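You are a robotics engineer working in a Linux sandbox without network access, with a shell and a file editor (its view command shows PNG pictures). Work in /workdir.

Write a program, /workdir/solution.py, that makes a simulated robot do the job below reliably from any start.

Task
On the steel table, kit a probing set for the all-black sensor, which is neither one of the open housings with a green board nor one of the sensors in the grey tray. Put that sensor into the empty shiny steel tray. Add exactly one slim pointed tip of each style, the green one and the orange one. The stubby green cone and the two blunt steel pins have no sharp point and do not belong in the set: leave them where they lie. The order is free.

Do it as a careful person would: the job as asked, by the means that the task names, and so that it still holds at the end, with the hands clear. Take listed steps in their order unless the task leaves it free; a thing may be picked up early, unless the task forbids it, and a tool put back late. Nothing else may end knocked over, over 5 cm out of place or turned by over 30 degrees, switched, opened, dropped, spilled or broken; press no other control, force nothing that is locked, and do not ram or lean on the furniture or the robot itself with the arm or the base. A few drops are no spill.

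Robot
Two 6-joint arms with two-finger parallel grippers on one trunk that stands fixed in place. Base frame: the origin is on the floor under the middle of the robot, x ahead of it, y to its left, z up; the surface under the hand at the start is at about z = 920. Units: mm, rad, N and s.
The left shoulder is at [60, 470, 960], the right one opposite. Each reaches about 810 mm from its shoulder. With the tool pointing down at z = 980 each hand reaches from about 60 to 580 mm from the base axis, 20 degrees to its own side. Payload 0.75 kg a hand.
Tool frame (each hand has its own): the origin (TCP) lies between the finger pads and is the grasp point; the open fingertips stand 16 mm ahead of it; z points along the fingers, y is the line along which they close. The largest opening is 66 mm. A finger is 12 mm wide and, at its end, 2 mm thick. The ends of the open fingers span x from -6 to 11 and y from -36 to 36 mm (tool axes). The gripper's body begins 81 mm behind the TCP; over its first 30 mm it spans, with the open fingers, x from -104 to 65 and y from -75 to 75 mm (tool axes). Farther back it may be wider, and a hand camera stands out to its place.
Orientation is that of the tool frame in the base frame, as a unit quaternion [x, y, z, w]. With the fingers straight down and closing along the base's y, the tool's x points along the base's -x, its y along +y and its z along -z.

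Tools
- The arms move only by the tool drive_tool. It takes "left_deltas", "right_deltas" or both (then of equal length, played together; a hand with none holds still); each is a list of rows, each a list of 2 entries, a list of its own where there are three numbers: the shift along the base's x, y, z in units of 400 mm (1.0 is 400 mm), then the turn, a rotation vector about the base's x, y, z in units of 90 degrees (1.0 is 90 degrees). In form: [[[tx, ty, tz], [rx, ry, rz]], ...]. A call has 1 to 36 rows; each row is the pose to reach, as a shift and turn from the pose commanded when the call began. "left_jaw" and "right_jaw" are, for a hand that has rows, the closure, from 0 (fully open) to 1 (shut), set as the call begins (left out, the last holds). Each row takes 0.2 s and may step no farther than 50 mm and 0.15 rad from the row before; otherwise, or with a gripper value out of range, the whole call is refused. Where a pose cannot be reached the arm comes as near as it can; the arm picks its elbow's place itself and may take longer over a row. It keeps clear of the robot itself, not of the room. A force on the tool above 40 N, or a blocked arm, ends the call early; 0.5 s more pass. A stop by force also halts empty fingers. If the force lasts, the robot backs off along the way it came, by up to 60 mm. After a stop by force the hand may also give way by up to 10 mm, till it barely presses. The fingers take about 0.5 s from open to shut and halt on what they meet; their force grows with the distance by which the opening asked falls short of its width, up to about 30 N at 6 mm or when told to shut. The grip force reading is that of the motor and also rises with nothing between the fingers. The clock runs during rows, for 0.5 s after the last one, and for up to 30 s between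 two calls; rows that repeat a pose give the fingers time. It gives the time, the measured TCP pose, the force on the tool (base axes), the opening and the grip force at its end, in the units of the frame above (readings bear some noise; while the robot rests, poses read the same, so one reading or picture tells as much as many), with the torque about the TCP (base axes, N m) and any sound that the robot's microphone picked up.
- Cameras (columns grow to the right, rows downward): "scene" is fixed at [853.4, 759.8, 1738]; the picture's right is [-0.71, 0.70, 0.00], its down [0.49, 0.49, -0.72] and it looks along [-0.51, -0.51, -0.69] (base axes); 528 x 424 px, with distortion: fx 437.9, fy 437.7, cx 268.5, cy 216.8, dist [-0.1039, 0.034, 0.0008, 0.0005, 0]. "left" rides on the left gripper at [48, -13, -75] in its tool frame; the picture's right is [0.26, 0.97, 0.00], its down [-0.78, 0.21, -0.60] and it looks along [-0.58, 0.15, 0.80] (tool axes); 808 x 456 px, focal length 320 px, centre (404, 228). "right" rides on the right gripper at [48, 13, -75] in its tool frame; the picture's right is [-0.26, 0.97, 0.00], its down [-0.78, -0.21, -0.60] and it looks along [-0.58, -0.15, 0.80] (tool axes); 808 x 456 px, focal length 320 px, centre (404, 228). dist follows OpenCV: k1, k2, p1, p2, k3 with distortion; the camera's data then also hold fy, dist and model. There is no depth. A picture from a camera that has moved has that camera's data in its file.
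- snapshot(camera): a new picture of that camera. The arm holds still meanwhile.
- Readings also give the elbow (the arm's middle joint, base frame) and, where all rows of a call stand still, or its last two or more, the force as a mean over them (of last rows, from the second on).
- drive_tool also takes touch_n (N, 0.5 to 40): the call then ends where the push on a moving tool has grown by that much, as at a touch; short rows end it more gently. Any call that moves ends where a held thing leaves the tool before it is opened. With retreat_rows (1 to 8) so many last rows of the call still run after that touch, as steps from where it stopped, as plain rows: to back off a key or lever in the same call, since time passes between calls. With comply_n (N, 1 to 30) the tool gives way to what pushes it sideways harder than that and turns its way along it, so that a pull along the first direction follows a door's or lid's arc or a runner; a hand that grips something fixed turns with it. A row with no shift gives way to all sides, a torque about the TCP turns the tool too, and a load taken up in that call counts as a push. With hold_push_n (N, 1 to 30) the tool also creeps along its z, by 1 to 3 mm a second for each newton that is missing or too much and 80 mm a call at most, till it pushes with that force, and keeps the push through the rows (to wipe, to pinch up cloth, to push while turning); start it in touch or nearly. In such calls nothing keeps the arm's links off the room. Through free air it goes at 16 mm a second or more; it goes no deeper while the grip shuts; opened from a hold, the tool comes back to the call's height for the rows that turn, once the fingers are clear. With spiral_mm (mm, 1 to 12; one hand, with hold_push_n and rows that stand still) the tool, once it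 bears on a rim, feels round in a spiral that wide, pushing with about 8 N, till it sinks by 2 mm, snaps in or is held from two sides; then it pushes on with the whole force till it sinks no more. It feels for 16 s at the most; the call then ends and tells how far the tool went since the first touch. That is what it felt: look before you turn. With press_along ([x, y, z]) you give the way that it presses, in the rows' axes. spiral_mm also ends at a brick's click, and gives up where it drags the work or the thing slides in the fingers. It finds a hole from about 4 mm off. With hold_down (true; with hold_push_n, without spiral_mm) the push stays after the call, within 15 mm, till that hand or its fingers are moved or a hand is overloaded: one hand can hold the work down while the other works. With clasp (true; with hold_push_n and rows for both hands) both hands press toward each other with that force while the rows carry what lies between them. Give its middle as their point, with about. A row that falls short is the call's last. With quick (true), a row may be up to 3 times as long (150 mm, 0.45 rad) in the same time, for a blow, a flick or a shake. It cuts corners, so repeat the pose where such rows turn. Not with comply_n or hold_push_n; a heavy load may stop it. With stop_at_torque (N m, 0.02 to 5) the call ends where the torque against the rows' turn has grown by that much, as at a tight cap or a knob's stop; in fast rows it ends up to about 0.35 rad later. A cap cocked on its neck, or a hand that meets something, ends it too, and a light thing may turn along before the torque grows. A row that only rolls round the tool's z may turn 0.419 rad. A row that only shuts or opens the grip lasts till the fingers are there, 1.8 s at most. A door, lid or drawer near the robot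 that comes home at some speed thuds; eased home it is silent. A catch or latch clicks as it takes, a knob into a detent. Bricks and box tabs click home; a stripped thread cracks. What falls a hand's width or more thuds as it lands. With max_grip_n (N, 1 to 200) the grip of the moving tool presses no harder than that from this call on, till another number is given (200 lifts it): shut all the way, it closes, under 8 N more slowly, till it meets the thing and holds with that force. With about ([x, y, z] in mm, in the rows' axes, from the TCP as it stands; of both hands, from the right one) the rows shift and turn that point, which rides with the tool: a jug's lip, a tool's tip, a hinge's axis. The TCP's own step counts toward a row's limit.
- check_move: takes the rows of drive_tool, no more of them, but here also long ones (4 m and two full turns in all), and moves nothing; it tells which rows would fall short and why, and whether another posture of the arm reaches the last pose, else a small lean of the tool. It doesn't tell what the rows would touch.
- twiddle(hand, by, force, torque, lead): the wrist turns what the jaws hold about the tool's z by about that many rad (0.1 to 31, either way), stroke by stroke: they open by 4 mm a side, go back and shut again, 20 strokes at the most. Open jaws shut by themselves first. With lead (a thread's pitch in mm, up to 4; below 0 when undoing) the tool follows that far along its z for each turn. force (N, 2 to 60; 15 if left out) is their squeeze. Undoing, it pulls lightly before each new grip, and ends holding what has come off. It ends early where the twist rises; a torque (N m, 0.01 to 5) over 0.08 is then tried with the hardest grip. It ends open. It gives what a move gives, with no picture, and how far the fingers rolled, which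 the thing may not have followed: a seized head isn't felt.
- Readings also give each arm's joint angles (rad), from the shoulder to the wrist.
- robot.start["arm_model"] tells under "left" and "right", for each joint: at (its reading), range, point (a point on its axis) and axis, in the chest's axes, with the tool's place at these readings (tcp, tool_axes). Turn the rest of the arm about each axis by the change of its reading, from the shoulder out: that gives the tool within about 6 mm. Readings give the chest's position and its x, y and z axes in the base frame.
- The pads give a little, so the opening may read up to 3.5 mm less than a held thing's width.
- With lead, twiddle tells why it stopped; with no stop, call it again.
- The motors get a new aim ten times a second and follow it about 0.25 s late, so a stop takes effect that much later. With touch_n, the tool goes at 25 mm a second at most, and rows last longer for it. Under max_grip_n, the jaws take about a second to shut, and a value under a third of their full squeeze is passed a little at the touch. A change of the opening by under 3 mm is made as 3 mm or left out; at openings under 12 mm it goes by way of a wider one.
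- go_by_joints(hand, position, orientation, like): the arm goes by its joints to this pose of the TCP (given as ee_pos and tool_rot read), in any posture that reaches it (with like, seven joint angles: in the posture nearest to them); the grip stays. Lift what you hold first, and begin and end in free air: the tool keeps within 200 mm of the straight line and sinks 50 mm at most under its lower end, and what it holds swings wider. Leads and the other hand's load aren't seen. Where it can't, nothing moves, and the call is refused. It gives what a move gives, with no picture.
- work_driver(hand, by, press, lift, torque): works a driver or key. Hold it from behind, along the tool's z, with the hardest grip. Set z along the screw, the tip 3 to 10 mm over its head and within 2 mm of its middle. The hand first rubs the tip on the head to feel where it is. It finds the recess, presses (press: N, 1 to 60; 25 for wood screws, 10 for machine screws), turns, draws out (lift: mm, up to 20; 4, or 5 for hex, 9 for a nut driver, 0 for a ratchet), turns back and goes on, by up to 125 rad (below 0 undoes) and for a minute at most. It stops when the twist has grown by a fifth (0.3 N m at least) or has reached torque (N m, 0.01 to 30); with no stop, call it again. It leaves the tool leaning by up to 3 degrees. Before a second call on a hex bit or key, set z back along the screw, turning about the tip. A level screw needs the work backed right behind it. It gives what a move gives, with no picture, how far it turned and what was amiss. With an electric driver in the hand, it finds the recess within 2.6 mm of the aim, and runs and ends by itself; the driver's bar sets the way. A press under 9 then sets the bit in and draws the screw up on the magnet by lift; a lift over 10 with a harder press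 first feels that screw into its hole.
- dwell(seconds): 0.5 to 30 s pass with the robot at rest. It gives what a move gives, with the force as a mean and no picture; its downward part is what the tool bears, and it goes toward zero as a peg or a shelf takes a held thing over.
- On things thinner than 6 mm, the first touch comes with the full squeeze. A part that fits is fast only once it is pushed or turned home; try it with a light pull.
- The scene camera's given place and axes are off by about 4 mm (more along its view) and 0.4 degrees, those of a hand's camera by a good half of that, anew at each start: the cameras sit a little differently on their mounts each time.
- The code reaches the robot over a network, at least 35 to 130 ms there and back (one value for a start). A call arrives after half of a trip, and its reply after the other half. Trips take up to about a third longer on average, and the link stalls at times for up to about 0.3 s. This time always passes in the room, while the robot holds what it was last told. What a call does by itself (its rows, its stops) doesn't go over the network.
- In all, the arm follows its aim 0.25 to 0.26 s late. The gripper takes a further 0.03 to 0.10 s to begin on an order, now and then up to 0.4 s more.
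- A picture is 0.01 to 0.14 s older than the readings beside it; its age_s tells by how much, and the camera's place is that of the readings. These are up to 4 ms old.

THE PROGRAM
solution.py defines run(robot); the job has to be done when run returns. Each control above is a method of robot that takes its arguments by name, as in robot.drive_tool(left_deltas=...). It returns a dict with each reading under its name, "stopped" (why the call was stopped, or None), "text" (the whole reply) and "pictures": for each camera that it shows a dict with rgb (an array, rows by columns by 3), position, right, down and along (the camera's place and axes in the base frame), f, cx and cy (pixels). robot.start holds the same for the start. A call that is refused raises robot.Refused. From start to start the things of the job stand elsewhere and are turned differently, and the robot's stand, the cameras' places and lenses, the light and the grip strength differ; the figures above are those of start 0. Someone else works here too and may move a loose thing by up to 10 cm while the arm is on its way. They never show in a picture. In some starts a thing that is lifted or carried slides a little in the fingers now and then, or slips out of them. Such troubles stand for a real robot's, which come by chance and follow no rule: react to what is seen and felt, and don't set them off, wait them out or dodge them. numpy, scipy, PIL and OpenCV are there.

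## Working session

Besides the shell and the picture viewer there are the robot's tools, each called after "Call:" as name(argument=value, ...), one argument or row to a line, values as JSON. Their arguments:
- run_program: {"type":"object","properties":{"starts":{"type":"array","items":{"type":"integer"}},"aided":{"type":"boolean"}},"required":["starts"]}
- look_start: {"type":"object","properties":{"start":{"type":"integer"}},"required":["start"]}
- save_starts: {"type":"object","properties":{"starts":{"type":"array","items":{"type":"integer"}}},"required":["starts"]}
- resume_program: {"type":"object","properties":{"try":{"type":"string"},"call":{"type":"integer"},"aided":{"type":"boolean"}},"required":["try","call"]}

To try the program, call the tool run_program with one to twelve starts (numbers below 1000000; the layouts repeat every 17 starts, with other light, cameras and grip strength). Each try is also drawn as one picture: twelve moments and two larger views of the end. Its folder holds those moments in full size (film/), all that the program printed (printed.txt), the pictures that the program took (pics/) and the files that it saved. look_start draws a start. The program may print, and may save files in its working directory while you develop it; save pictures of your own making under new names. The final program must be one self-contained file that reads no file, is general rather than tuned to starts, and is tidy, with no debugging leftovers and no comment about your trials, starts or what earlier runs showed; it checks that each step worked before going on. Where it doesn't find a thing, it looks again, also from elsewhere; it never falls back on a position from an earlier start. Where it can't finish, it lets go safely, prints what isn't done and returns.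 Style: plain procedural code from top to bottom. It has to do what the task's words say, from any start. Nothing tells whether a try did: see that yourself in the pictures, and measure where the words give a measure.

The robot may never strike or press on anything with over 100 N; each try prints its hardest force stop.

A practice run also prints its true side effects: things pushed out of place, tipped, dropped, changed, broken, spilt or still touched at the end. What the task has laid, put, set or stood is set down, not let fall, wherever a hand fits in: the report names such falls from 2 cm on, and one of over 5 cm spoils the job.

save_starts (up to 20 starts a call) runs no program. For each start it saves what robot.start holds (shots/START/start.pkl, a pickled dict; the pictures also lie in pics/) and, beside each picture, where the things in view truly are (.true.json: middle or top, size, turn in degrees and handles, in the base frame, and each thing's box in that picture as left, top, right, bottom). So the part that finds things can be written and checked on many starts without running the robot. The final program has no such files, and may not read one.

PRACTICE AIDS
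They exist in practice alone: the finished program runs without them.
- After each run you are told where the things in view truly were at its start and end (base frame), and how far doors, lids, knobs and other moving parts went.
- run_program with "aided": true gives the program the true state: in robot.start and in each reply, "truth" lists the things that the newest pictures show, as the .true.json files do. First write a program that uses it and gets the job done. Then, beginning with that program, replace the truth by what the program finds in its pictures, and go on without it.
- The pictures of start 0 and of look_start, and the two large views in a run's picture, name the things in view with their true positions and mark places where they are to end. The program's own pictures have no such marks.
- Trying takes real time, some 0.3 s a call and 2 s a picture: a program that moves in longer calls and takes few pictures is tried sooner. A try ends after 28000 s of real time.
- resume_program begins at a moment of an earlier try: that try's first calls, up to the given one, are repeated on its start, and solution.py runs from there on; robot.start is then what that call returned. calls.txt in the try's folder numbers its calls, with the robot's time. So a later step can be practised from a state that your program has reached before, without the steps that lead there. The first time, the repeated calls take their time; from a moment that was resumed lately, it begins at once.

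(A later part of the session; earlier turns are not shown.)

```bash
cd /workdir && mkdir -p old/v19 && cp src/*.py old/v19/ && wc -l src/*.py solution.py && cat src/a_head.py src/b_see.py
```

```text
   139 src/a_head.py
   408 src/b_see.py
   206 src/c_move.py
   174 src/d_plan.py
   236 src/e_look.py
   246 src/f_task.py
   124 src/z_debug.py
  1539 solution.py
  3072 total
"""Kit the all-black sensor and the green and the orange tip into the steel tray.

Things are found by fitting their shapes to the pictures: first in the scene camera, then ever
closer in the hand cameras, which also show how far each arm's readings are off. Each grasp and
each place in the tray is chosen for reach and clearance. Lengths are in mm, angles in rad.
A pose is a dict with 'pos' and 'rot'; a thing is a pose with a 'name' and, if it has tumbled,
with the direction in its own frame that now points 'up'.
"""
import cv2
import numpy as np
from scipy.spatial import ConvexHull
from scipy.spatial.transform import Rotation

TABLE = 920.0
UP = np.array([0.0, 0.0, 1.0])
KIT = ('green tip', 'orange tip', 'sensor')
TRAY_HALF = np.array([109.0, 89.0])
TRAY_CORNERS = TRAY_HALF * [[1, 1], [-1, 1], [-1, -1], [1, -1], [1, 1]]
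TRAY_HEIGHT, TRAY_FLOOR = 50.0, 4.0
BEAD, CREASE = 1.5, 2.2                     # half widths of the tray's rim and of its inner edges
OPENING = 66.0
PAD = np.array([3.0, 0.0, 8.0])             # where the fingers hold a thing, in the tool frame


# ---------------------------------------------------------------- geometry and shapes

def turn(vector):
    return Rotation.from_rotvec(vector).as_matrix()


def turn_between(start, end):
    return Rotation.from_matrix(end @ start.T).as_rotvec()


def angle_between(start, end):
    return np.linalg.norm(turn_between(start, end))


def heading_of(vector):
    return np.arctan2(vector[..., 1], vector[..., 0])


def level_unit(heading):
    return np.array([np.cos(heading), np.sin(heading), 0.0])


def wrapped(angle):
    return (angle + np.pi) % (2 * np.pi) - np.pi


def uprighting(direction):
    """The least turn that stands a unit vector upright, as a rotation vector."""
    axis = np.cross(direction, UP)
    return axis / (np.linalg.norm(axis) + 1e-9) * np.arccos(np.clip(direction[2], -1, 1))


def placed(points, pose):
    return points @ pose['rot'].T + pose['pos']


def seen_from(points, pose):
    return (points - pose['pos']) @ pose['rot']


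def carried(thing, start, end):
    """A thing or pose after riding along with a frame that went from one pose to another."""
    return dict(thing, pos=placed(seen_from(thing['pos'], start), end), rot=end['rot'] @ start['rot'].T @ thing['rot'])


def shifted(pose, shift):
    return dict(pose, pos=pose['pos'] + shift)


def swung(pose, pivot, spin):
    return dict(pose, pos=pivot + turn(spin) @ (pose['pos'] - pivot), rot=turn(spin) @ pose['rot'])


def block(xs, ys, zs):
    return np.array([[x, y, z] for x in xs for y in ys for z in zs], float)


def ring(centre, radius, axis, count=16):
    """Points on a circle round the x, y or z axis (0, 1 or 2)."""
    angles = np.arange(count) * 2 * np.pi / count
    return np.roll(np.c_[0 * angles, np.cos(angles), np.sin(angles)], axis, 1) * radius + centre


# Shapes are lists of convex parts. The sensor's origin is under its port, a tip's in its hub.
SENSOR = [
    np.vstack([block((-20.5, 20.5), (-13, 47), (0, 30)), block((-18.5, 18.5), (-11, 45), (33.5,))]),
    block((-18, 18), (-47, -13), (1, 25.5)),
    np.vstack([ring([x, 14, z], 13, 2) for x in (-39, 39) for z in (0, 17)] + [block((-20, 20), (-11, 39), (0, 17))]),
    np.vstack([ring([0, 0, z], 9.7, 2) for z in (33, 47)]),
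    np.vstack([ring([0, 0, z], 7.5, 2) for z in (47, 72.5)]),
]
TIP = [
    np.vstack([ring([x, 0, 0], radius, 0) for x, radius in ((-8.8, 7), (-7.8, 8), (7.8, 8), (8.8, 7))]),
    np.vstack([ring([8.8, 0, 0], 6.1, 0), ring([36, 0, 0], 1, 0)]),
]
SHAPES = {'sensor': SENSOR, 'green tip': TIP, 'orange tip': TIP}
FINGER = [
    np.vstack([block((-2, 8), (0, 2), (16,)), block((-14, 22), (0, 21), (-58,))]),
    np.vstack([ring([18, y, -51], 11, 1, 8) for y in (2, 22)]),
    block((-21, 20), (2, 23), (-55, -75)),
]
HAND_BODY = [
    block((-22, 22), (-76, 76), (-72, -100)),
    np.vstack([block((55,), (-25, 25), (-71,)), block((20, 66), (-25, 25), (-83, -95))]),
    block((-104, -30), (-25, 25), (-90, -138)),
    block((-35, 35), (-35, 35), (-100, -200)),
]


def fingers(gap):
    return [(part + [0, gap / 2, 0]) * [1, side, 1] for side in (-1, 1) for part in FINGER]


def parts_of(thing):
    return [placed(part, thing) for part in SHAPES[thing['name']]]


def upward(thing):
    """The direction that points straight up when a thing rests."""
    return thing['rot'] @ thing.get('up', UP)


def stature(thing):
    """The height of a thing's origin above what it rests on."""
    return 0.0 if thing['name'] == 'tray' else -(np.vstack(SHAPES[thing['name']]) @ thing.get('up', UP)).min()


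def swollen(parts, by):
    return [(part[:, None] + block(*[(-by, by)] * 3)).reshape(-1, 3) for part in parts]


def in_tray(tray, thing):
    """Whether a thing lies wholly between the tray's walls, down on its floor."""
    corners = seen_from(np.vstack(parts_of(thing)), tray)
    return (np.abs(corners[:, :2]) < TRAY_HALF + 6).all() and corners[:, 2].min() < 20

# ---------------------------------------------------------------- pictures

def project(view, points):
    local = (points - view['pos']) @ view['axes'].T
    x, y = np.moveaxis(local[..., :2] / np.maximum(local[..., 2:], 2.0), -1, 0)
    if view['dist'].any():
        k1, k2, p1, p2, k3 = view['dist']
        r = np.minimum(x * x + y * y, 2.0)
        grow = 1 + k1 * r + k2 * r ** 2 + k3 * r ** 3
        x, y = x * grow + 2 * p1 * x * y + p2 * (r + 2 * x * x), y * grow + p1 * (r + 2 * y * y) + 2 * p2 * x * y
    return np.stack([x, y], -1) * view['focal'] + view['centre']


def back_project(view, pixels, height):
    """Where the rays through these pixels meet the level plane at this height."""
    flat = (np.asarray(pixels, float).reshape(-1, 1, 2) - view['centre']) / view['focal']
    rays = np.c_[cv2.undistortPoints(flat, np.eye(3), view['dist'])[:, 0], np.ones(len(flat))] @ view['axes']
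    return view['pos'] + rays * (height - view['pos'][2]) / np.minimum(rays[:, 2:], -1e-3)


def pixels_per_mm(view, point):
    return view['focal'][0] / max((point - view['pos']) @ view['axes'][2], 30)


def sample(image, pixels):
    flat = pixels.astype(np.float32).reshape(len(pixels), -1, 2)
    return cv2.remap(image, flat, None, cv2.INTER_LINEAR).reshape(pixels.shape[:-1] + image.shape[2:])


def paint(view, parts):
    """The mask of the pixels that these convex parts cover."""
    mask = np.zeros(view['rgb'].shape[:2], np.uint8)
    for part in parts:
        pixels = np.clip(project(view, part), -20000, 20000)
        cv2.fillConvexPoly(mask, cv2.convexHull(np.round(pixels * 8).astype(np.int32)), 1, shift=3)
    return mask


def make_view(picture, hidden, tilt_doubt, height_doubt):
    """A picture with its camera and the layers that the fits use; `hidden` parts mask it.

    The doubts say how far the camera's tilt and height may be off.
    """
    view = dict(rgb=picture['rgb'], pos=np.array(picture['position'], float),
                axes=np.array([picture['right'], picture['down'], picture['along']], float),
                focal=np.array([picture['f'], picture.get('fy', picture['f'])]),
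                centre=np.array([picture['cx'], picture['cy']]) - 0.5,
                dist=np.array(picture.get('dist', np.zeros(5)), float),
                tilt_doubt=tilt_doubt, height_doubt=height_doubt)
    clear = 1 - cv2.dilate(paint(view, hidden), np.ones((7, 7)))
    clear[:3], clear[-3:], clear[:, :3], clear[:, -3:] = 0, 0, 0, 0
    view['clear'] = clear.astype(np.float32)
    rgb = cv2.GaussianBlur(picture['rgb'].astype(np.float32), (0, 0), 0.7)
    grey = rgb.mean(2)
    steel = (clear > 0) & (grey > np.percentile(grey[clear > 0], 45)) & (grey < 235)
    white = np.median(rgb[steel], 0) if steel.any() else np.ones(3)
    gains = np.float32(white.mean() / white)
    red, green, blue = np.moveaxis(np.minimum(rgb * gains, 250 * gains.min()), 2, 0)    # glare stays white
    floor = 0.25 * np.float32(white.mean())
    view['dark'] = -np.log(grey + floor / 2)
    view['vivid'] = np.ptp([red, green, blue], axis=0) / (6 * floor)
    view['green'] = np.clip(np.minimum(green - red, 1.3 * (green - blue)) / (green + floor), 0, 1)
    view['orange'] = np.clip(np.minimum(1.2 * (red - green), 4 * (green - blue)) / (red + floor), 0, 1)
    return view


def slopes(layer, blur):
    smooth = cv2.GaussianBlur(layer, (0, 0), blur)
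    return np.dstack([cv2.Sobel(smooth, cv2.CV_32F, 1, 0), cv2.Sobel(smooth, cv2.CV_32F, 0, 1)]) / 8


# ---------------------------------------------------------------- fitting shapes to edges

# The layer in which a thing's edges show, and the slope of a faint edge there.
EDGES = {'tray': ('dark', 0.015), 'sensor': ('dark', 0.04), 'green tip': ('vivid', 0.02), 'orange tip': ('vivid', 0.02)}


def outline(view, parts, count=160):
    """Evenly spread points on the silhouette of convex parts, with their outward normals in the picture."""
    hulls = []
    for part in parts:
        pixels = project(view, part)
        order = cv2.convexHull(pixels.astype(np.float32), returnPoints=False).ravel()
        sides = np.roll(pixels[order], -1, 0) - pixels[order]
        lengths = np.linalg.norm(sides, axis=1) + 1e-9
        hulls.append((part[order], pixels[order], lengths, sides[:, ::-1] * [1, -1] / lengths[:, None]))
    spacing = sum(hull[2].sum() for hull in hulls) / (2 * count)
    points, normals = [], []
    for corners, _, lengths, outward in hulls:
        ends = np.cumsum(lengths)
        along = np.arange(spacing / 2, ends[-1], spacing)
        side = np.searchsorted(ends, along)
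        share = ((ends[side] - along) / lengths[side])[:, None]
        points.append(corners[side] * share + np.roll(corners, -1, 0)[side] * (1 - share))
        normals.append(outward[side])
    points, normals = np.vstack(points), np.vstack(normals)
    beyond = project(view, points) + 0.7 * normals
    outside = [(beyond @ outward.T - (pixels * outward).sum(1)).max(1) > 0 for _, pixels, _, outward in hulls]
    free = np.flatnonzero(np.all(outside, 0))
    free = free[np.sort(np.unique(np.round(beyond[free] / spacing) @ [1, 1j], return_index=True)[1])]
    return points[free], normals[free]


def tray_edges(view, tray):
    """Points and normals on both flanks of the tray's bright rim and of the dark creases that are in sight."""
    eye = (view['pos'] - tray['pos']) @ tray['rot']
    lines = [(np.r_[a, 0], np.r_[a, TRAY_HEIGHT], 4, 0.5) for a in TRAY_CORNERS[:4]]
    for a, b in zip(TRAY_CORNERS, TRAY_CORNERS[1:]):
        foot = 0 if eye[:2] @ (a + b) > (a + b) @ (a + b) / 2 else TRAY_FLOOR / 2
        lines.append((np.r_[a, foot], np.r_[b, foot], 16, CREASE))
        lines.append((np.r_[a, TRAY_HEIGHT], np.r_[b, TRAY_HEIGHT], 20, -BEAD))
    points = np.vstack([np.linspace(a, b, count + 2)[1:-1] for a, b, count, _ in lines])
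    ways = np.vstack([np.tile(b - a, (count, 1)) for a, b, count, _ in lines])
    widths = np.concatenate([np.full(count, width) for _, _, count, width in lines])[:, None]
    at_rim = points + (eye - points) * (TRAY_HEIGHT - points[:, 2:]) / np.maximum(eye[2] - points[:, 2:], 1)
    seen = (np.abs(at_rim[:, :2]) < TRAY_HALF + 0.01).all(1)
    seen |= ((np.abs(points[:, :2]) > TRAY_HALF - 0.01) & (eye[:2] * np.sign(points[:, :2]) > TRAY_HALF)).any(1)
    across = np.cross(ways, points - eye)
    across /= np.linalg.norm(across, axis=1)[:, None]
    sides = project(view, placed(points + ways / 200, tray)) - project(view, placed(points, tray))
    normals = sides[:, ::-1] * [1, -1] / (np.linalg.norm(sides, axis=1)[:, None] + 1e-9)
    flanks = [placed(points + side * widths * across, tray)[seen] for side in (1, -1)]
    return np.vstack(flanks), np.vstack([normals[seen], -normals[seen]])


def edges_of(view, thing):
    """The edge points of a thing that lie in the clear part of a picture, and their share of all."""
    if thing['name'] == 'tray':
        points, normals = tray_edges(view, thing)
    else:
        points, normals = outline(view, parts_of(thing))
    clear = sample(view['clear'], project(view, points)) > 0.99
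    return points[clear], normals[clear], clear.mean()


def edge_evidence(view, thing, pixels, normals, offsets):
    """How much the picture looks like this thing's edge at each offset along each normal (0 to 1)."""
    layer, faint = EDGES[thing['name']]
    if 'slopes ' + layer not in view:
        view['slopes ' + layer] = slopes(view[layer], 0.6) * view['clear'][..., None]
    slope = sample(view['slopes ' + layer], pixels[:, None] + offsets[:, None] * normals[:, None])
    size = np.linalg.norm(slope, axis=2) + 1e-6
    agree = np.maximum(-(slope * normals[:, None]).sum(2) / size, 0)
    return agree ** 6 * size / (size + faint)


def fit(view, thing, reach, prior):
    """Move a thing till its edges lie on the picture's, seeking `reach` mm far at first.

    `prior(thing)` gives the rows and misses that say what is known of its pose beforehand.
    The result holds its score (0 to 1) and the share of its outline that was in sight.
    """
    thing = dict(thing, score=0.0, share=0.0)
    scale = pixels_per_mm(view, thing['pos'])
    for width in np.geomspace(max(reach * scale, 3.0), 1.5, 9):
        points, normals, _ = edges_of(view, thing)
        if len(points) < 20:
            return thing
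        pixels = project(view, points)
        offsets = np.arange(-np.ceil(1.5 * width), np.ceil(1.5 * width) + 0.1, 0.5)
        evidence = edge_evidence(view, thing, pixels, normals, offsets) ** 3
        slope = np.stack([((project(view, points + step) - pixels) * normals).sum(1) for step in np.eye(3)], 1)
        rows = np.c_[slope, np.cross(points - thing['pos'], slope)]
        known, miss = prior(thing)
        change = np.zeros(6)
        for narrow in (0.7, 0.55, 0.4):
            near = evidence * np.exp(-0.5 * ((offsets - (rows @ change)[:, None]) / (narrow * width)) ** 2)
            total = near.sum(1) + 1e-9
            weight = total / (total + 0.1) * 0.12 / (max(0.25 * width, 0.6) ** 2 + (0.5 * scale) ** 2)
            change = np.linalg.solve(rows.T * weight @ rows + known.T @ known + np.diag([1e-4] * 3 + [0.1] * 3),
                                     rows.T * weight @ (near @ offsets / total) + known.T @ miss)
        thing['pos'], thing['rot'] = thing['pos'] + change[:3], turn(change[3:]) @ thing['rot']
    points, normals, thing['share'] = edges_of(view, thing)
    if len(points) >= 20:
        evidence = edge_evidence(view, thing, project(view, points), normals, np.linspace(-1, 1, 9) * max(1.5, scale))
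        thing['score'] = evidence.max(1).mean()
    return thing


def resting(view, height, known=None):
    """The prior of a thing that rests level with its origin at this height, and near its known pose if it has one."""
    def prior(thing):
        normal, sight = upward(thing), view['pos'] - thing['pos']
        rows = np.array([[0, 0, 0, 0, 1, 0], [0, 0, 0, -1, 0, 0], np.r_[-normal, np.cross(normal, sight)]])
        miss = np.r_[-normal[:2], view['pos'][2] - height - normal @ sight]
        doubt = [view['tilt_doubt'], view['tilt_doubt'], view['height_doubt']]
        if known is not None:
            rows = np.vstack([rows, np.eye(6)[[0, 1, 5]]])
            miss = np.r_[miss, (known['pos'] - thing['pos'])[:2], turn_between(thing['rot'], known['rot'])[2]]
            doubt += [20, 20, 0.15]
        return rows / np.c_[doubt], miss / doubt
    return prior


def close_to(guess):
    """The prior of a thing whose pose is about that of a guess."""
    def prior(thing):
        doubt = np.repeat([5, 0.1], 3)
        return np.diag(1 / doubt), np.r_[guess['pos'] - thing['pos'], turn_between(thing['rot'], guess['rot'])] / doubt
    return prior


def grounded(thing):
    """The prior of a thing that lies any way up with its lowest corner on the table."""
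    corners = np.vstack(parts_of(thing))
    low = corners[corners[:, 2].argmin()]
    return np.r_[UP, np.cross(low - thing['pos'], UP)][None] / 4, np.array([TABLE - low[2]]) / 4


# ---------------------------------------------------------------- finding the things

def top_view(view, layer, height, centre, radius, cell):
    """A layer seen from above on a level plane: its values, where they are clear, and their places."""
    steps = np.arange(-radius, radius + 1, cell)
    places = np.dstack(np.meshgrid(centre[0] + steps, centre[1] + steps, [height]))
    pixels = project(view, places)
    blur = max(0.4 * cell * pixels_per_mm(view, np.r_[centre[:2], height]), 0.3)
    ahead = (places - view['pos']) @ view['axes'][2] > 20
    return sample(cv2.GaussianBlur(view[layer], (0, 0), blur), pixels), ahead * sample(view['clear'], pixels), places


def peaks(scores, apart, count):
    """The indices of the highest local maxima of a map."""
    rows, cols = np.nonzero((scores >= cv2.dilate(scores, np.ones((apart, apart)))) & (scores > 0))
    order = np.argsort(-scores[rows, cols])[:count]
    return list(zip(rows[order], cols[order]))


def dark_spots(view, centre, radius, count):
    """Places where something of the sensor's size is darker than what lies round it."""
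    dark, clear, places = top_view(view, 'dark', TABLE + 20, centre, radius + 80, 4.0)
    inner, outer = (cv2.GaussianBlur(np.dstack([dark * clear, clear]), (0, 0), blur) for blur in (5, 14))
    contrast = inner[..., 0] / (inner[..., 1] + 1e-4) - outer[..., 0] / (outer[..., 1] + 1e-4)
    contrast *= (inner[..., 1] > 0.4) & (np.abs(places[..., :2] - centre[:2]).max(2) <= radius)
    return [places[cell] for cell in peaks(np.float32(contrast - 0.03), 15, count)]


def sweep(view, guesses, slack, count):
    """Swing each guess up to `slack` mm across the line of sight; returns those that meet the most edges."""
    name, sight = guesses[0]['name'], guesses[0]['pos'] - view['pos']
    layer, faint = EDGES[name]
    order = 2 if name == 'tray' else 1
    slope = -slopes(view[layer], 0.8) @ np.complex64([1, 1j]) * view['clear']
    field = (slope / (np.abs(slope) + 1e-6)) ** order * np.abs(slope) / (np.abs(slope) + faint)
    pitch = max(slack / 10, 2.5)
    blur = 0.8 * pitch * pixels_per_mm(view, guesses[0]['pos'])
    field = cv2.GaussianBlur(np.dstack([field.real, field.imag]), (0, 0), blur)
    steps = np.arange(-slack, slack + 0.1, pitch) / np.linalg.norm(sight)
    spins = np.dstack(np.meshgrid(steps, steps)).reshape(-1, 2) @ np.linalg.svd(sight[None])[2][1:]
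    swings = turn(spins)
    ranked = []
    for guess in guesses:
        points, normals, _ = edges_of(view, guess)
        if len(points) < 20:
            continue
        wanted = (normals[::2] @ [1, 1j]) ** order
        seen = sample(field, project(view, (points[::2] - view['pos']) @ swings.transpose(0, 2, 1) + view['pos']))
        scores = (seen[..., 0] @ wanted.real + seen[..., 1] @ wanted.imag) / (len(wanted) + 10)
        ranked += [(scores.reshape(len(steps), -1)[cell], guess, spins.reshape(len(steps), -1, 3)[cell])
                   for cell in peaks(np.float32(scores.reshape(len(steps), -1)), 5, 2)]
    return [swung(guess, view['pos'], spin) for _, guess, spin in sorted(ranked, key=lambda entry: -entry[0])[:count]]


def track(view, thing, slack=14):
    """Matches of a thing whose pose is known but for the camera's error and `slack` mm."""
    sight = thing['pos'] - view['pos']
    distance = np.linalg.norm(sight)
    guesses = [swung(thing, view['pos'], sight / distance * view['tilt_doubt'] * k) for k in (-2, -1, 0, 1, 2)]
    guesses = sweep(view, guesses, slack + 2 * view['tilt_doubt'] * distance, 4) + [thing]
    return [fit(view, guess, 7, resting(view, thing['pos'][2], thing)) for guess in guesses]


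def find_trays(view, centre, radius):
    """Matches of the tray within this radius: its rim is sought from above, then all is fitted."""
    cell, border = 3.0, 50
    dark, clear, places = top_view(view, 'dark', TABLE + TRAY_HEIGHT, centre, radius + border * cell, cell)
    slope = slopes(dark, 0.6)
    size = np.linalg.norm(slope, axis=2) + 1e-6
    clear = cv2.erode(np.float32(clear > 0.99), np.ones((3, 3)))
    slack = 3 + 2 * int(view['tilt_doubt'] > 0.04)
    span = len(dark) - 2 * border
    headings = np.radians(np.arange(0, 180, 3))
    scores = np.zeros((len(headings), span, span), np.float32)
    for index, heading in enumerate(headings):
        for axis in (0, 1):
            across, along = (level_unit(heading + k * np.pi / 2)[:2] for k in (axis, axis + 1))
            evidence = (slope @ np.float32(across) / size) ** 8 * size / (size + 0.03)
            evidence = np.where(clear, cv2.dilate(evidence, np.ones((slack, slack))), np.float32(0.15))
            line = np.outer(np.linspace(-0.95, 0.95, 16), along) * TRAY_HALF[1 - axis]
            for side in (-1, 1):
                cells = border + np.round((line + side * TRAY_HALF[axis] * across) / cell).astype(int)
                scores[index] += np.sqrt(sum(evidence[y:y + span, x:x + span] for x, y in cells) / 16)
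    trays = []
    for row, col in peaks(scores.max(0), 5, 5):
        guess = dict(name='tray', pos=np.r_[places[row + border, col + border, :2], TABLE],
                     rot=turn(UP * headings[scores[:, row, col].argmax()]))
        trays.append(fit(view, guess, 3 + slack, resting(view, TABLE)))
    return trays


def find_sensors(view, centre, radius):
    """Matches of the sensor's shape, standing on its base, within this radius."""
    sensors = []
    for spot in dark_spots(view, centre, radius, 2 + int(radius / 50)):
        rots = [turn(UP * heading) for heading in np.radians(np.arange(0, 360, 12))]
        guesses = [dict(name='sensor', rot=rot, pos=np.r_[spot[:2], TABLE] - 8 * rot[:, 1]) for rot in rots]
        sensors += [fit(view, guess, 6, resting(view, TABLE)) for guess in sweep(view, guesses, 28, 3)]
    return [sensor for sensor in sensors if np.abs(sensor['pos'] - centre)[:2].max() < radius + 20]


def fit_tilted(view, guesses):
    """Matches of the sensor's shape, off its base, near these guesses."""
    sensors = [fit(view, fit(view, guess, 7, grounded), 4, grounded) for guess in guesses]
    return [dict(sensor, up=sensor['rot'][2], score=0.95 * sensor['score'])
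            for sensor in sensors if sensor['rot'][2, 2] < 0.98]


def find_leaning(view, sensor):
    """Clear matches of the sensor near its known pose, but propped up on one side."""
    ways = [level_unit(heading) for heading in np.radians(np.arange(0, 360, 30))]
    guesses = [swung(sensor, sensor['pos'] + 45 * way, 0.5 * np.cross(UP, way)) for way in ways]
    return [match for match in fit_tilted(view, sweep(view, guesses, 45, 8)) if clearly_tilted(match)]


def clearly_tilted(thing):
    return 'up' in thing and thing['up'][2] < 0.95 and thing['score'] > 0.66


def find_tumbled(view, centre, radius):
    """Matches of the sensor's shape, lying any way but on its base, within this radius."""
    corners = np.vstack(SENSOR)
    middle, sensors = corners.mean(0), []
    for spot in dark_spots(view, centre, radius, 2 + int(radius / 150)):
        sight, guesses = spot - view['pos'], []
        for rot in Rotation.random(3000, 0).as_matrix():
            height = TABLE + ((middle - corners) @ rot[2]).max()
            pos = spot + sight * (height - spot[2]) / sight[2] - rot @ middle
            guesses.append(dict(name='sensor', rot=rot, pos=pos))
        sensors += fit_tilted(view, sweep(view, guesses, 25, 25))
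    return sensors


def find_tips(view, name, centre, radius, height, known=None):
    """Matches of a slim tip of this colour that lies at this height, scored by how well they cover the colour.

    They may also cover only its bright core, which sets a tip apart from its reflection in the steel.
    """
    layer = view[name.split()[0]] * view['clear']
    _, labels, stats, middles = cv2.connectedComponentsWithStats(np.uint8(layer > 0.15))
    tips = []
    whole = (stats[:, :2] > 3).all(1) & (stats[:, :2] + stats[:, 2:4] < np.subtract(layer.shape[::-1], 3)).all(1)
    for label in np.flatnonzero(whole & (stats[:, cv2.CC_STAT_AREA] >= 8)):
        spot = back_project(view, middles[label], height)[0]
        area = stats[label, cv2.CC_STAT_AREA] / pixels_per_mm(view, spot) ** 2
        if np.linalg.norm((spot - centre)[:2]) > radius or not 60 < area < 2500:
            continue
        patch = labels == label
        colour, vivid = np.percentile(layer[patch], 75), np.percentile(view['vivid'][patch], 85)
        blobs = [patch & (layer > share * colour) for share in (0.45, 0.65)]
        cores = [patch & (view['vivid'] > share * vivid) for share in (0.45, 0.6)]
        rots, guesses = [turn(UP * heading) for heading in np.radians(np.arange(0, 360, 15))], []
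        for masks in (blobs, cores):
            spot = back_project(view, np.argwhere(masks[1]).mean(0)[::-1], height)[0]
            around = [dict(name=name, rot=rot, pos=spot - 6 * rot[:, 0]) for rot in rots]
            guesses += sorted(around, key=lambda guess: -overlap(view, guess, masks))[:3]
            if known is not None:
                guesses.append(dict(known, pos=spot - 6 * known['rot'][:, 0]))
        for guess in guesses:
            tip = fit(view, guess, 4, resting(view, height))
            as_before = known is not None and tip['rot'][:, 0] @ known['rot'][:, 0] > 0.9
            covered = max(overlap(view, tip, blobs), 0.9 * overlap(view, tip, cores))
            tips.append(dict(tip, score=covered * min(1, colour / 0.3) + 0.05 * as_before))
    return tips


def cover(view, thing):
    """The mask of the clear pixels that a thing covers."""
    return (paint(view, parts_of(thing)) > 0) & (view['clear'] > 0)


def overlap(view, thing, blobs):
    """The best intersection over union of a thing's picture with one of these masks."""
    shape = cover(view, thing)
    return max(np.count_nonzero(shape & blob) / max(np.count_nonzero(shape | blob), 1) for blob in blobs)


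def all_black(view, thing):
    """Whether a thing's picture is much darker than what lies round it and shows no green board."""
    shape = cover(view, thing)
    around = (cv2.dilate(np.uint8(shape), np.ones((15, 15))) > shape) & (view['clear'] > 0)
    darker = np.percentile(view['dark'][shape], 70) - np.percentile(view['dark'][around], 30)
    thing['darker'], thing['green'] = darker, (view['green'][shape] > 0.12).mean()  # DEBUG
    return darker > 0.3 and (view['green'][shape] > 0.12).mean() < 0.05


def convincing(view, matches, least_score, least_share):
    return [match for match in matches if match['score'] >= least_score and match['share'] >= least_share
            and (match['name'] != 'sensor' or all_black(view, match))]


def merit(match):
    return match['score'] * min(1, 0.5 + match['share'])


def best_of(view, matches, least_score, least_share):
    """The best of the matches that convince, or None."""
    return max(convincing(view, matches, least_score, least_share), key=merit, default=None)
```

```bash
cd /workdir && cat src/c_move.py src/d_plan.py
```

```text
# ---------------------------------------------------------------- the arms

JOINTS = [0, 1, 3, 4, 5, 6]                 # the six real joints among the seven readings
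REACH = 572.0                               # from shoulder to wrist; beyond it friction trips the force stop
HAND_LENGTH = 200.0
LAG = np.array([[-3, -47, -14, -2, -7, -4], [3, -6, 4, 2, 4, 4]]) / 1000    # aim minus angle, going down and up


def forward(arm, joints):
    """The tool's place, its axes and its Jacobian at these joint angles."""
    rot, shift, axes, points = np.eye(3), np.zeros(3), [], []
    for axis, point, step in zip(arm['axes'], arm['points'], turn(arm['axes'] * (joints - arm['zero'])[:, None])):
        axes.append(rot @ axis)
        points.append(rot @ point + shift)
        shift = shift + rot @ (point - step @ point)
        rot = rot @ step
    pos = rot @ arm['home']['pos'] + shift
    return pos, rot @ arm['home']['rot'], np.c_[np.cross(axes, pos - np.array(points)), axes].T


def inverse(arm, pos, rot, joints):
    """The joint angles near the given ones that bring the tool nearest to a pose."""
    weight = np.repeat([1.0, HAND_LENGTH], 3)
    for _ in range(40):
        at, facing, jacobian = forward(arm, joints)
        miss = weight * np.r_[pos - at, turn_between(facing, rot)]
        if np.linalg.norm(miss) < 0.05:
            break
        jacobian = jacobian * weight[:, None]
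        step = np.linalg.solve(jacobian.T @ jacobian + 25 * np.eye(6), jacobian.T @ miss)
        joints = np.clip(joints + step / max(1, np.abs(step).max() / 0.4), *arm['range'].T)
    return joints


def posture(arm, pos, rot):
    """The joint angles, elbow up, for a pose as the arm reads it."""
    bearing = heading_of(pos - HAND_LENGTH * rot[:, 2] - arm['shoulder'])
    roll, mirror = wrapped(bearing - heading_of(rot[:, 1]) + np.pi / 2), np.sign(arm['axes'][0, 2])
    return inverse(arm, pos, rot, np.array([mirror * bearing, 0.5, 1.2, 0, 1.3, mirror * roll]))


def make_arm(start, hand):
    """An arm's state. 'shift' and 'twist' turn its readings into the pose that the cameras show."""
    model, chest = start['arm_model'][hand], np.array(start['chest position'])
    axes, points = np.array(model['axis'])[JOINTS], np.array(model['point'])[JOINTS] + chest
    home = dict(pos=model['tcp'] + chest, rot=Rotation.from_matrix(np.transpose(model['tool_axes'])).as_matrix())
    arm = dict(hand=hand, axes=axes / np.linalg.norm(axes, axis=1)[:, None], points=points, shoulder=points[1],
               zero=np.array(model['at'])[JOINTS], range=np.array(model['range'])[JOINTS], home=home, lag=LAG.copy(),
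               shift=np.zeros(3), twist=np.eye(3), aligned=False, parked=False, holds=None)
    note(arm, start)
    guess_aim(arm)
    arm['eye'] = seen_from(np.array(start['pictures'][hand]['position']), arm)
    arm['gaze'] = np.array(start['pictures'][hand]['along']) @ arm['rot']
    return arm


def note(arm, reply):
    """Take over the readings of a reply."""
    hand = arm['hand']
    arm['pos'] = np.array(reply[hand + '_ee_pos'])
    arm['rot'] = Rotation.from_quat(reply[hand + '_tool_rot']).as_matrix()
    arm['joints'] = inverse(arm, arm['pos'], arm['rot'], np.array(reply[hand + '_joint angles'])[JOINTS])
    arm['gap'] = reply[hand + '_finger_gap']


def sag(arm, pos):
    """How far each joint stays behind its aim with the tool at this place, going down and going up."""
    return arm['lag'] * [1, np.linalg.norm((pos - arm['shoulder'])[:2]) / 500, 1, 1, 1, 1]


def guess_aim(arm):
    """Take the joints' aims to be what holds the arm where it is; the next moves will show the rest."""
    arm['aim'], arm['guessed'] = arm['joints'] + sag(arm, arm['pos']).mean(0), np.ones(6, bool)


def tool(arm):
    return dict(pos=arm['pos'] + arm['shift'], rot=arm['twist'] @ arm['rot'])


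def note_load(arm, thing):
    """Keep the pose of a held thing in the tool's frame."""
    pose = tool(arm)
    arm['holds'] = dict(thing, pos=seen_from(thing['pos'], pose), rot=pose['rot'].T @ thing['rot'])


def load_of(arm):
    """The held thing where it is now."""
    pose, held = tool(arm), arm['holds']
    return dict(held, pos=placed(held['pos'], pose), rot=pose['rot'] @ held['rot'])


def attitude(heading, lean=0.0):
    """Fingers down, leaning toward a heading, with the camera behind them."""
    return turn(UP * heading) @ turn([0, -lean, 0]) @ np.diag([-1.0, 1.0, -1.0])


def bearing_of(arm, point):
    return heading_of(point - arm['shoulder'])


def stretch(arm, pos, rot):
    """The distance from shoulder to wrist with the tool in one pose or in many."""
    return np.linalg.norm(pos - arm['shift'] - HAND_LENGTH * rot[..., 2] @ arm['twist'] - arm['shoulder'], axis=-1)


def within_reach(arm, pose):
    """The pose, leaning outward and at last drawn in as far as the arm needs it."""
    outward = level_unit(bearing_of(arm, pose['pos']))
    pos, rot = pose['pos'], pose['rot']
    while stretch(arm, pos, rot) > REACH + 10 and np.linalg.norm(pos - pose['pos']) < 400:
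        if rot[2, 2] < -0.6:
            rot = turn(0.02 * np.cross(outward, UP)) @ rot
        else:
            pos = pos - 3 * outward
    return dict(pos=pos, rot=rot)


def play(robot, arm, aims, **options):
    """Send the poses of a run of joint aims as rows; returns whether they ran to their end."""
    poses = [forward(arm, arm['aim'])[:2]]
    for aim in aims:
        (pos, rot), (end, facing) = poses[-1], forward(arm, aim)[:2]
        spin = turn_between(rot, facing)
        count = int(max(np.linalg.norm(end - pos) / 48, np.linalg.norm(spin) / 0.145)) + 1
        poses += [(pos + share * (end - pos), turn(share * spin) @ rot) for share in np.arange(1, count + 1) / count]
    for first in range(0, len(poses) - 1, 20):
        pos, rot = poses[first]
        rows = [[((end - pos) / 400).tolist(), (turn_between(rot, facing) / (np.pi / 2)).tolist()]
                for end, facing in poses[first + 1:first + 21]]
        try:
            reply = robot.drive_tool(**{arm['hand'] + '_deltas': rows + rows[-1:]}, **options)
        except robot.Refused as refusal:
            reply = dict(stopped=str(refusal))
        if reply['stopped']:
            print('STOP', arm['hand'], reply['stopped'], '|', arm['holds'] and arm['holds']['name'], reply.get(arm['hand'] + '_ee_pos'), reply.get(arm['hand'] + '_wrist_force'))  # DEBUG
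            note(arm, robot.dwell(seconds=1.0))
            guess_aim(arm)
            return False
        note(arm, reply)
        debug_reply(arm, reply)  # DEBUG
    arm['aim'] = aims[-1]
    return True


def learn_lag(arm, start, run):
    """After a free move, correct the lag or the guessed aim of each joint that ended with a clear run."""
    for joint in np.flatnonzero((np.abs(run) > 0.015) & ((arm['joints'] - start) * np.sign(run) > 0.008)):
        side = int(run[joint] > 0)
        surplus = arm['aim'][joint] - arm['joints'][joint] - sag(arm, arm['pos'])[side, joint]
        if arm['guessed'][joint]:
            arm['aim'][joint] -= surplus
            arm['guessed'][joint] = False
        else:
            arm['lag'][side, joint] += 0.5 * np.clip(surplus, -0.02, 0.02)


def drive(robot, arm, pose, step=30.0, touching=False):
    """Move the tool straight to a pose, aiming each joint ahead by its lag; returns whether it ran to its end."""
    pos, rot = pose['pos'] - arm['shift'], arm['twist'].T @ pose['rot']
    start, end = arm['joints'], posture(arm, pos, rot)
    reached, facing, _ = forward(arm, end)
    if np.linalg.norm(reached - pos) > 10 or angle_between(facing, rot) > 0.1:
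        print('   UNREACHABLE', pose['pos'].round())  # DEBUG
        return False
    count = int(max(np.linalg.norm(pos - arm['pos']) / step, np.abs(end - start).max() / 0.09)) + 3
    joints, lag, run, aims = start, arm['aim'] - start, np.zeros(6), []
    for share in np.sin(np.arange(1, count + 1) / count * np.pi / 2) ** 2:
        at = arm['pos'] + share * (pos - arm['pos'])
        change = inverse(arm, at, forward(arm, start + share * (end - start))[1], joints) - joints
        run = np.where(change * run > 0, run + change, change)
        down, up = sag(arm, at)
        missing = np.where(change > 0, up, down) - lag
        lag = lag + missing * np.minimum(np.abs(change) / 0.003, 1) * ((missing * change > 0) | (np.abs(run) > 0.03))
        joints = joints + change
        aims.append(joints + lag)
    arm['parked'] = False
    entry = dict(hand=arm['hand'], start=start, aim=arm['aim'].copy(), aims=aims, end=end, run=run, touching=touching, lag=arm['lag'].copy(), guessed=arm['guessed'].copy(), holds=arm['holds'] and arm['holds']['name'])  # DEBUG
    if not play(robot, arm, aims):
        return False
    print('   move', arm['hand'][0], count, pose['pos'].round(), 'miss', (arm['pos'] - pos).round(1), np.degrees(turn_between(rot, arm['rot'])).round(1), 'stretch', stretch(arm, **{k: pose[k] for k in ('pos', 'rot')}).round(), 'gap', arm['gap'])  # DEBUG
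    DBG['moves'].append(dict(entry, got=arm['joints'], pos=arm['pos'], want=pos, shoulder=arm['shoulder']))  # DEBUG
    if not touching:
        learn_lag(arm, start, run)
    return True


def set_fingers(robot, arm, gap):
    if abs(arm['gap'] - gap) > 3 or gap == 0:
        play(robot, arm, [arm['aim']] * 3, **{arm['hand'] + '_jaw': float(1 - gap / OPENING)})


def rise(robot, arm, height):
    """Lift the tool to at least this height."""
    pose = tool(arm)
    if pose['pos'][2] < height - 8:
        return drive(robot, arm, within_reach(arm, shifted(pose, UP * (height - pose['pos'][2]))), 20)
    return True


def park(robot, arm):
    """Take the hand up and to its own side, clear of the work and of the scene camera's view."""
    if not arm['parked']:
        rise(robot, arm, TABLE + 150)
        drive(robot, arm, dict(pos=arm['shoulder'] + [270, 0, 150], rot=attitude(0)))
        arm['parked'] = True

# ---------------------------------------------------------------- choosing grasps and places

# Where a thing can be pinched, in its own frame: a point, the axis of the round part or the normal of the
# flat faces there, the width, and where the point lies from the tool at the last look before closing in.
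HUB = dict(point=np.zeros(3), axis=0, round=True, width=16.0, stand_off=np.array([0, 0, 45]))
PORT = dict(point=np.array([0, 0, 59]), axis=2, round=True, width=19.5, stand_off=np.array([-32, 0, 72]))
FLATS = [dict(point=np.array(point), axis=axis, round=False, width=width, stand_off=np.array([-15, 0, 65]))
         for point, axis, width in (((0, -35, 13), 0, 36), ((0, -35, 13), 2, 24.5), ((0, 36, 17), 2, 33.5),
                                    ((39, 14, 8.5), 2, 17), ((-39, 14, 8.5), 2, 17))]
SPREAD, RELEASE = 24.0, 11.0                # by how much the fingers open wider than that to come and to let go
SENSOR_LEAN = 0.58                          # lets the arm reach the sensor and the tray alike
SENSOR_SPOTS = block((-26, 26), (-8, 8), (0,))      # where in the tray it is well clear of the walls
SENSOR_ROOM = 85.0                          # how far the tips keep from one of these spots


def faces_of(parts):
    return [np.unique(ConvexHull(part).equations.round(3), axis=0) for part in parts]


def distances(faces, points):
    """About the distance of each point from convex parts; below 0 inside them."""
    return np.min([(points @ planes[:, :3].T + planes[:, 3]).max(1) for planes in faces], 0)


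def cloud(thing):
    """Points all through a thing."""
    grid = block(*[np.arange(-48, 73, 8)] * 3)
    return np.vstack(parts_of(thing) + [placed(grid[distances(faces_of(SHAPES[thing['name']]), grid) < 0.5], thing)])


def obstacles(things, but=None):
    """Points on the tray's walls and all through the other things."""
    rim = np.vstack([np.linspace(a, b, 30) for a, b in zip(TRAY_CORNERS, TRAY_CORNERS[1:])])
    points = [placed(np.c_[rim, np.full(len(rim), z)], things['tray']) for z in (12, 32, TRAY_HEIGHT + BEAD)]
    return np.vstack(points + [cloud(things[name]) for name in KIT if name != but and things[name] is not None])


def strain(arm, pos, rot):
    """The cost of a stretched or cramped arm and of a wrist near the end of its roll."""
    length = stretch(arm, pos, rot)
    roll = np.abs(wrapped(bearing_of(arm, pos) - heading_of(rot[..., 1]) + np.pi / 2))
    return ((np.maximum(length - REACH + 12, 0) / 12) ** 2 + 100 * (length > REACH + 26) + 100 * (length < 200)
            + 0.3 * roll ** 2 + 100 * (roll > 2.6))


def crowding(room, wanted):
    """The cost of having less room than is wanted."""
    return 10 * np.maximum(1 - room / wanted, 0) ** 2 + 100 * (room < 1)


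def cheapest(options, more_cost):
    """Of (cost, pose) options the one that is cheapest with a further cost added, or None if all are too dear."""
    best, least = None, 60.0
    for cost, pose in sorted(options, key=lambda option: option[0])[:3000]:
        if cost >= least:
            break
        cost += more_cost(pose)
        if cost < least:
            best, least = dict(pose, cost=cost), cost
    return best


def grasp_options(arm, thing, grip):
    """(cost, pose) options for one grip, with the fingers leaning every way and closing a little askew."""
    axis, point = thing['rot'][:, grip['axis']], placed(grip['point'], thing)
    upright = grip is PORT and axis[2] > 0.85
    skews = [0] if upright else np.add.outer((0, np.pi), np.arange(-0.6, 0.61, 0.15)).ravel()
    lean, heading, skew = block(np.arange(0.02, 1.25, 0.08), np.radians(np.arange(0, 360, 10)), skews).T
    along = np.c_[np.sin(lean) * np.cos(heading), np.sin(lean) * np.sin(heading), -np.cos(lean)]
    square = np.cross(axis, along) if grip['round'] else axis - along * (along @ axis)[:, None]
    square /= np.linalg.norm(square, axis=1)[:, None] + 1e-9
    closing = np.cos(skew)[:, None] * square + np.sin(skew)[:, None] * np.cross(along, square)
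    rots = np.stack([np.cross(closing, along), closing, along], -1)
    places = point - rots @ PAD
    askew = (closing @ axis) ** 2 if grip['round'] else 1 - (closing @ axis) ** 2
    lowest = places[:, 2] + (rots[:, 2] @ np.vstack(fingers(grip['width'] + SPREAD)).T).min(1)
    digging = np.maximum(thing['pos'][2] - stature(thing) - 1 - lowest, 0)
    costs = (((lean - SENSOR_LEAN * upright) / 0.25) ** 2 + askew / 0.18 ** 2 + (digging / 1.4) ** 2
             + strain(arm, places, rots) + 3 * (not grip['round']))
    if 'up' in thing:
        costs += (np.arccos(np.clip(-along @ thing['rot'][:, 2], -1, 1)) / 0.4) ** 2
    return [(cost, dict(pos=pos, rot=rot, grip=grip)) for cost, pos, rot in zip(costs, places, rots) if cost < 60]


def plan_grasp(arm, things, name):
    """The tool's pose for pinching a thing, with its grip; None if this arm has none."""
    thing = things[name]
    grips = [HUB] if name != 'sensor' else [PORT] + FLATS * ('up' in thing)
    others, own, keep_apart = obstacles(things, name), cloud(thing), {}
    for width in {grip['width'] for grip in grips}:
        hand = fingers(width + SPREAD) + HAND_BODY
        between = block((-2, 8), (-width / 2 - SPREAD / 2, width / 2 + SPREAD / 2), (16, -58))
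        keep_apart[width] = ((faces_of(hand + [between]), others), (faces_of(hand), own))

    def more_cost(pose):
        way = np.outer((0, 0.4, 0.8, 1.2), pose['grip']['stand_off'])
        room = [min(distances(hand, seen_from(points, pose) + back).min() for back in way)
                for hand, points in keep_apart[pose['grip']['width']]]
        below = placed(np.vstack(HAND_BODY), pose)[:, 2].min() - TABLE
        return crowding(room[0], 14) + crowding(room[1], 7) + crowding(below, 35)
    return cheapest([option for grip in grips for option in grasp_options(arm, thing, grip)], more_cost)


def ways_down(arm):
    """(cost, axes) for the tool: so that its load lies about as it lay or, if it had tumbled, more upright."""
    load, rot = arm['holds'], arm['source']['rot']
    if 'up' in load:
        righting = uprighting(rot @ load['rot'][:, 2])
        return [(np.sum(((1 - share) * righting / 0.4) ** 2), turn(share * righting) @ rot)
                for share in np.linspace(0, 1, 9)]
    stiffness = 0.06 if load['name'] == 'sensor' else 0.15
    return [((tilt / stiffness) ** 2, rot @ turn([0, tilt, 0])) for tilt in (0, -0.08, 0.08, -0.16, 0.16, -0.28, 0.28)]


def room_for_sensor(points):
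    """The level distance from each of the sensor's spots to the nearest of these points in the tray."""
    return np.linalg.norm((points[..., None, :] - SENSOR_SPOTS)[..., :2], axis=-1).min(-2)


def plan_place(arm, things, name):
    """The tool's pose for setting the held thing on the tray's floor; None if this arm finds no room."""
    tray, shape, hand = things['tray'], parts_of(arm['holds']), fingers(arm['grip']['width'] + RELEASE) + HAND_BODY
    spots = block(np.arange(-90, 91, 9), np.arange(-72, 73, 9), (0,))
    left_free = [room_for_sensor(seen_from(np.vstack(parts_of(things[other])), tray)) for other in kitted(things)]
    options = []
    for way_cost, way in ways_down(arm):
        height = -(np.vstack(shape) @ way[2]).min()
        if height + (np.vstack(hand) @ way[2]).min() < -4 or height + (np.vstack(HAND_BODY) @ way[2]).min() < 20:
            continue
        for heading in np.radians(np.arange(0, 360, 15)):
            rot = turn(UP * heading) @ way
            reaches = np.vstack(shape) @ rot.T @ tray['rot']
            room = np.minimum(TRAY_HALF - spots[:, :2] - reaches[:, :2].max(0),
                              TRAY_HALF + spots[:, :2] + reaches[:, :2].min(0)).min(1)
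            places = placed(spots, tray) + UP * (TRAY_FLOOR + height)
            costs = way_cost + crowding(room, 32 if name == 'sensor' else 22) + strain(arm, places, rot)
            if 'sensor' not in kitted(things) + [name]:
                free = np.minimum(room_for_sensor(spots[:, None] + reaches), np.min(left_free, 0, initial=SENSOR_ROOM))
                costs += ((SENSOR_ROOM - free.max(1)) / 11) ** 2
            options += [(cost, dict(pos=pos, rot=rot)) for cost, pos in zip(costs, places) if cost < 60]
    hand, load, points = faces_of(hand), faces_of(shape), obstacles(things)

    def more_cost(pose):
        near = seen_from(points, pose)
        return crowding(distances(hand, near).min(), 18) + crowding(distances(load, near).min(), 20)
    return cheapest(options, more_cost)


def hang(arm, rot):
    """How far the fingers, or what they hold, reach below the tool when it faces this way."""
    parts = fingers(arm['gap']) + (parts_of(arm['holds']) if arm['holds'] else [])
    return -(np.vstack(parts) @ rot[2]).min()


def safe_height(arm, things, pose):
    """The height at which the tool passes over all that lies on its way to a pose."""
    start, tops = tool(arm), [TABLE + 35]
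    if things['tray'] is not None:
        points = obstacles(things)
        way = np.linspace(start['pos'], pose['pos'], 20)
        apart = np.linalg.norm(points[:, None, :2] - way[:, :2], axis=2).min(1)
        tops += list(points[apart < np.where(points[:, 2] > TABLE + 55, 60, 110), 2])
    return max(tops) + 26 + max(hang(arm, start['rot']), hang(arm, pose['rot']))


def travel(job, arm, pose):
    """Go to a pose over whatever is in the way; returns whether nothing stopped the arm."""
    robot, pose = job['robot'], within_reach(arm, pose)
    height = safe_height(arm, job['things'], pose)
    if not rise(robot, arm, height):
        return False
    above = within_reach(arm, shifted(pose, UP * (height - pose['pos'][2])))
    return (pose['pos'][2] > height - 8 or drive(robot, arm, above)) and drive(robot, arm, pose)
```

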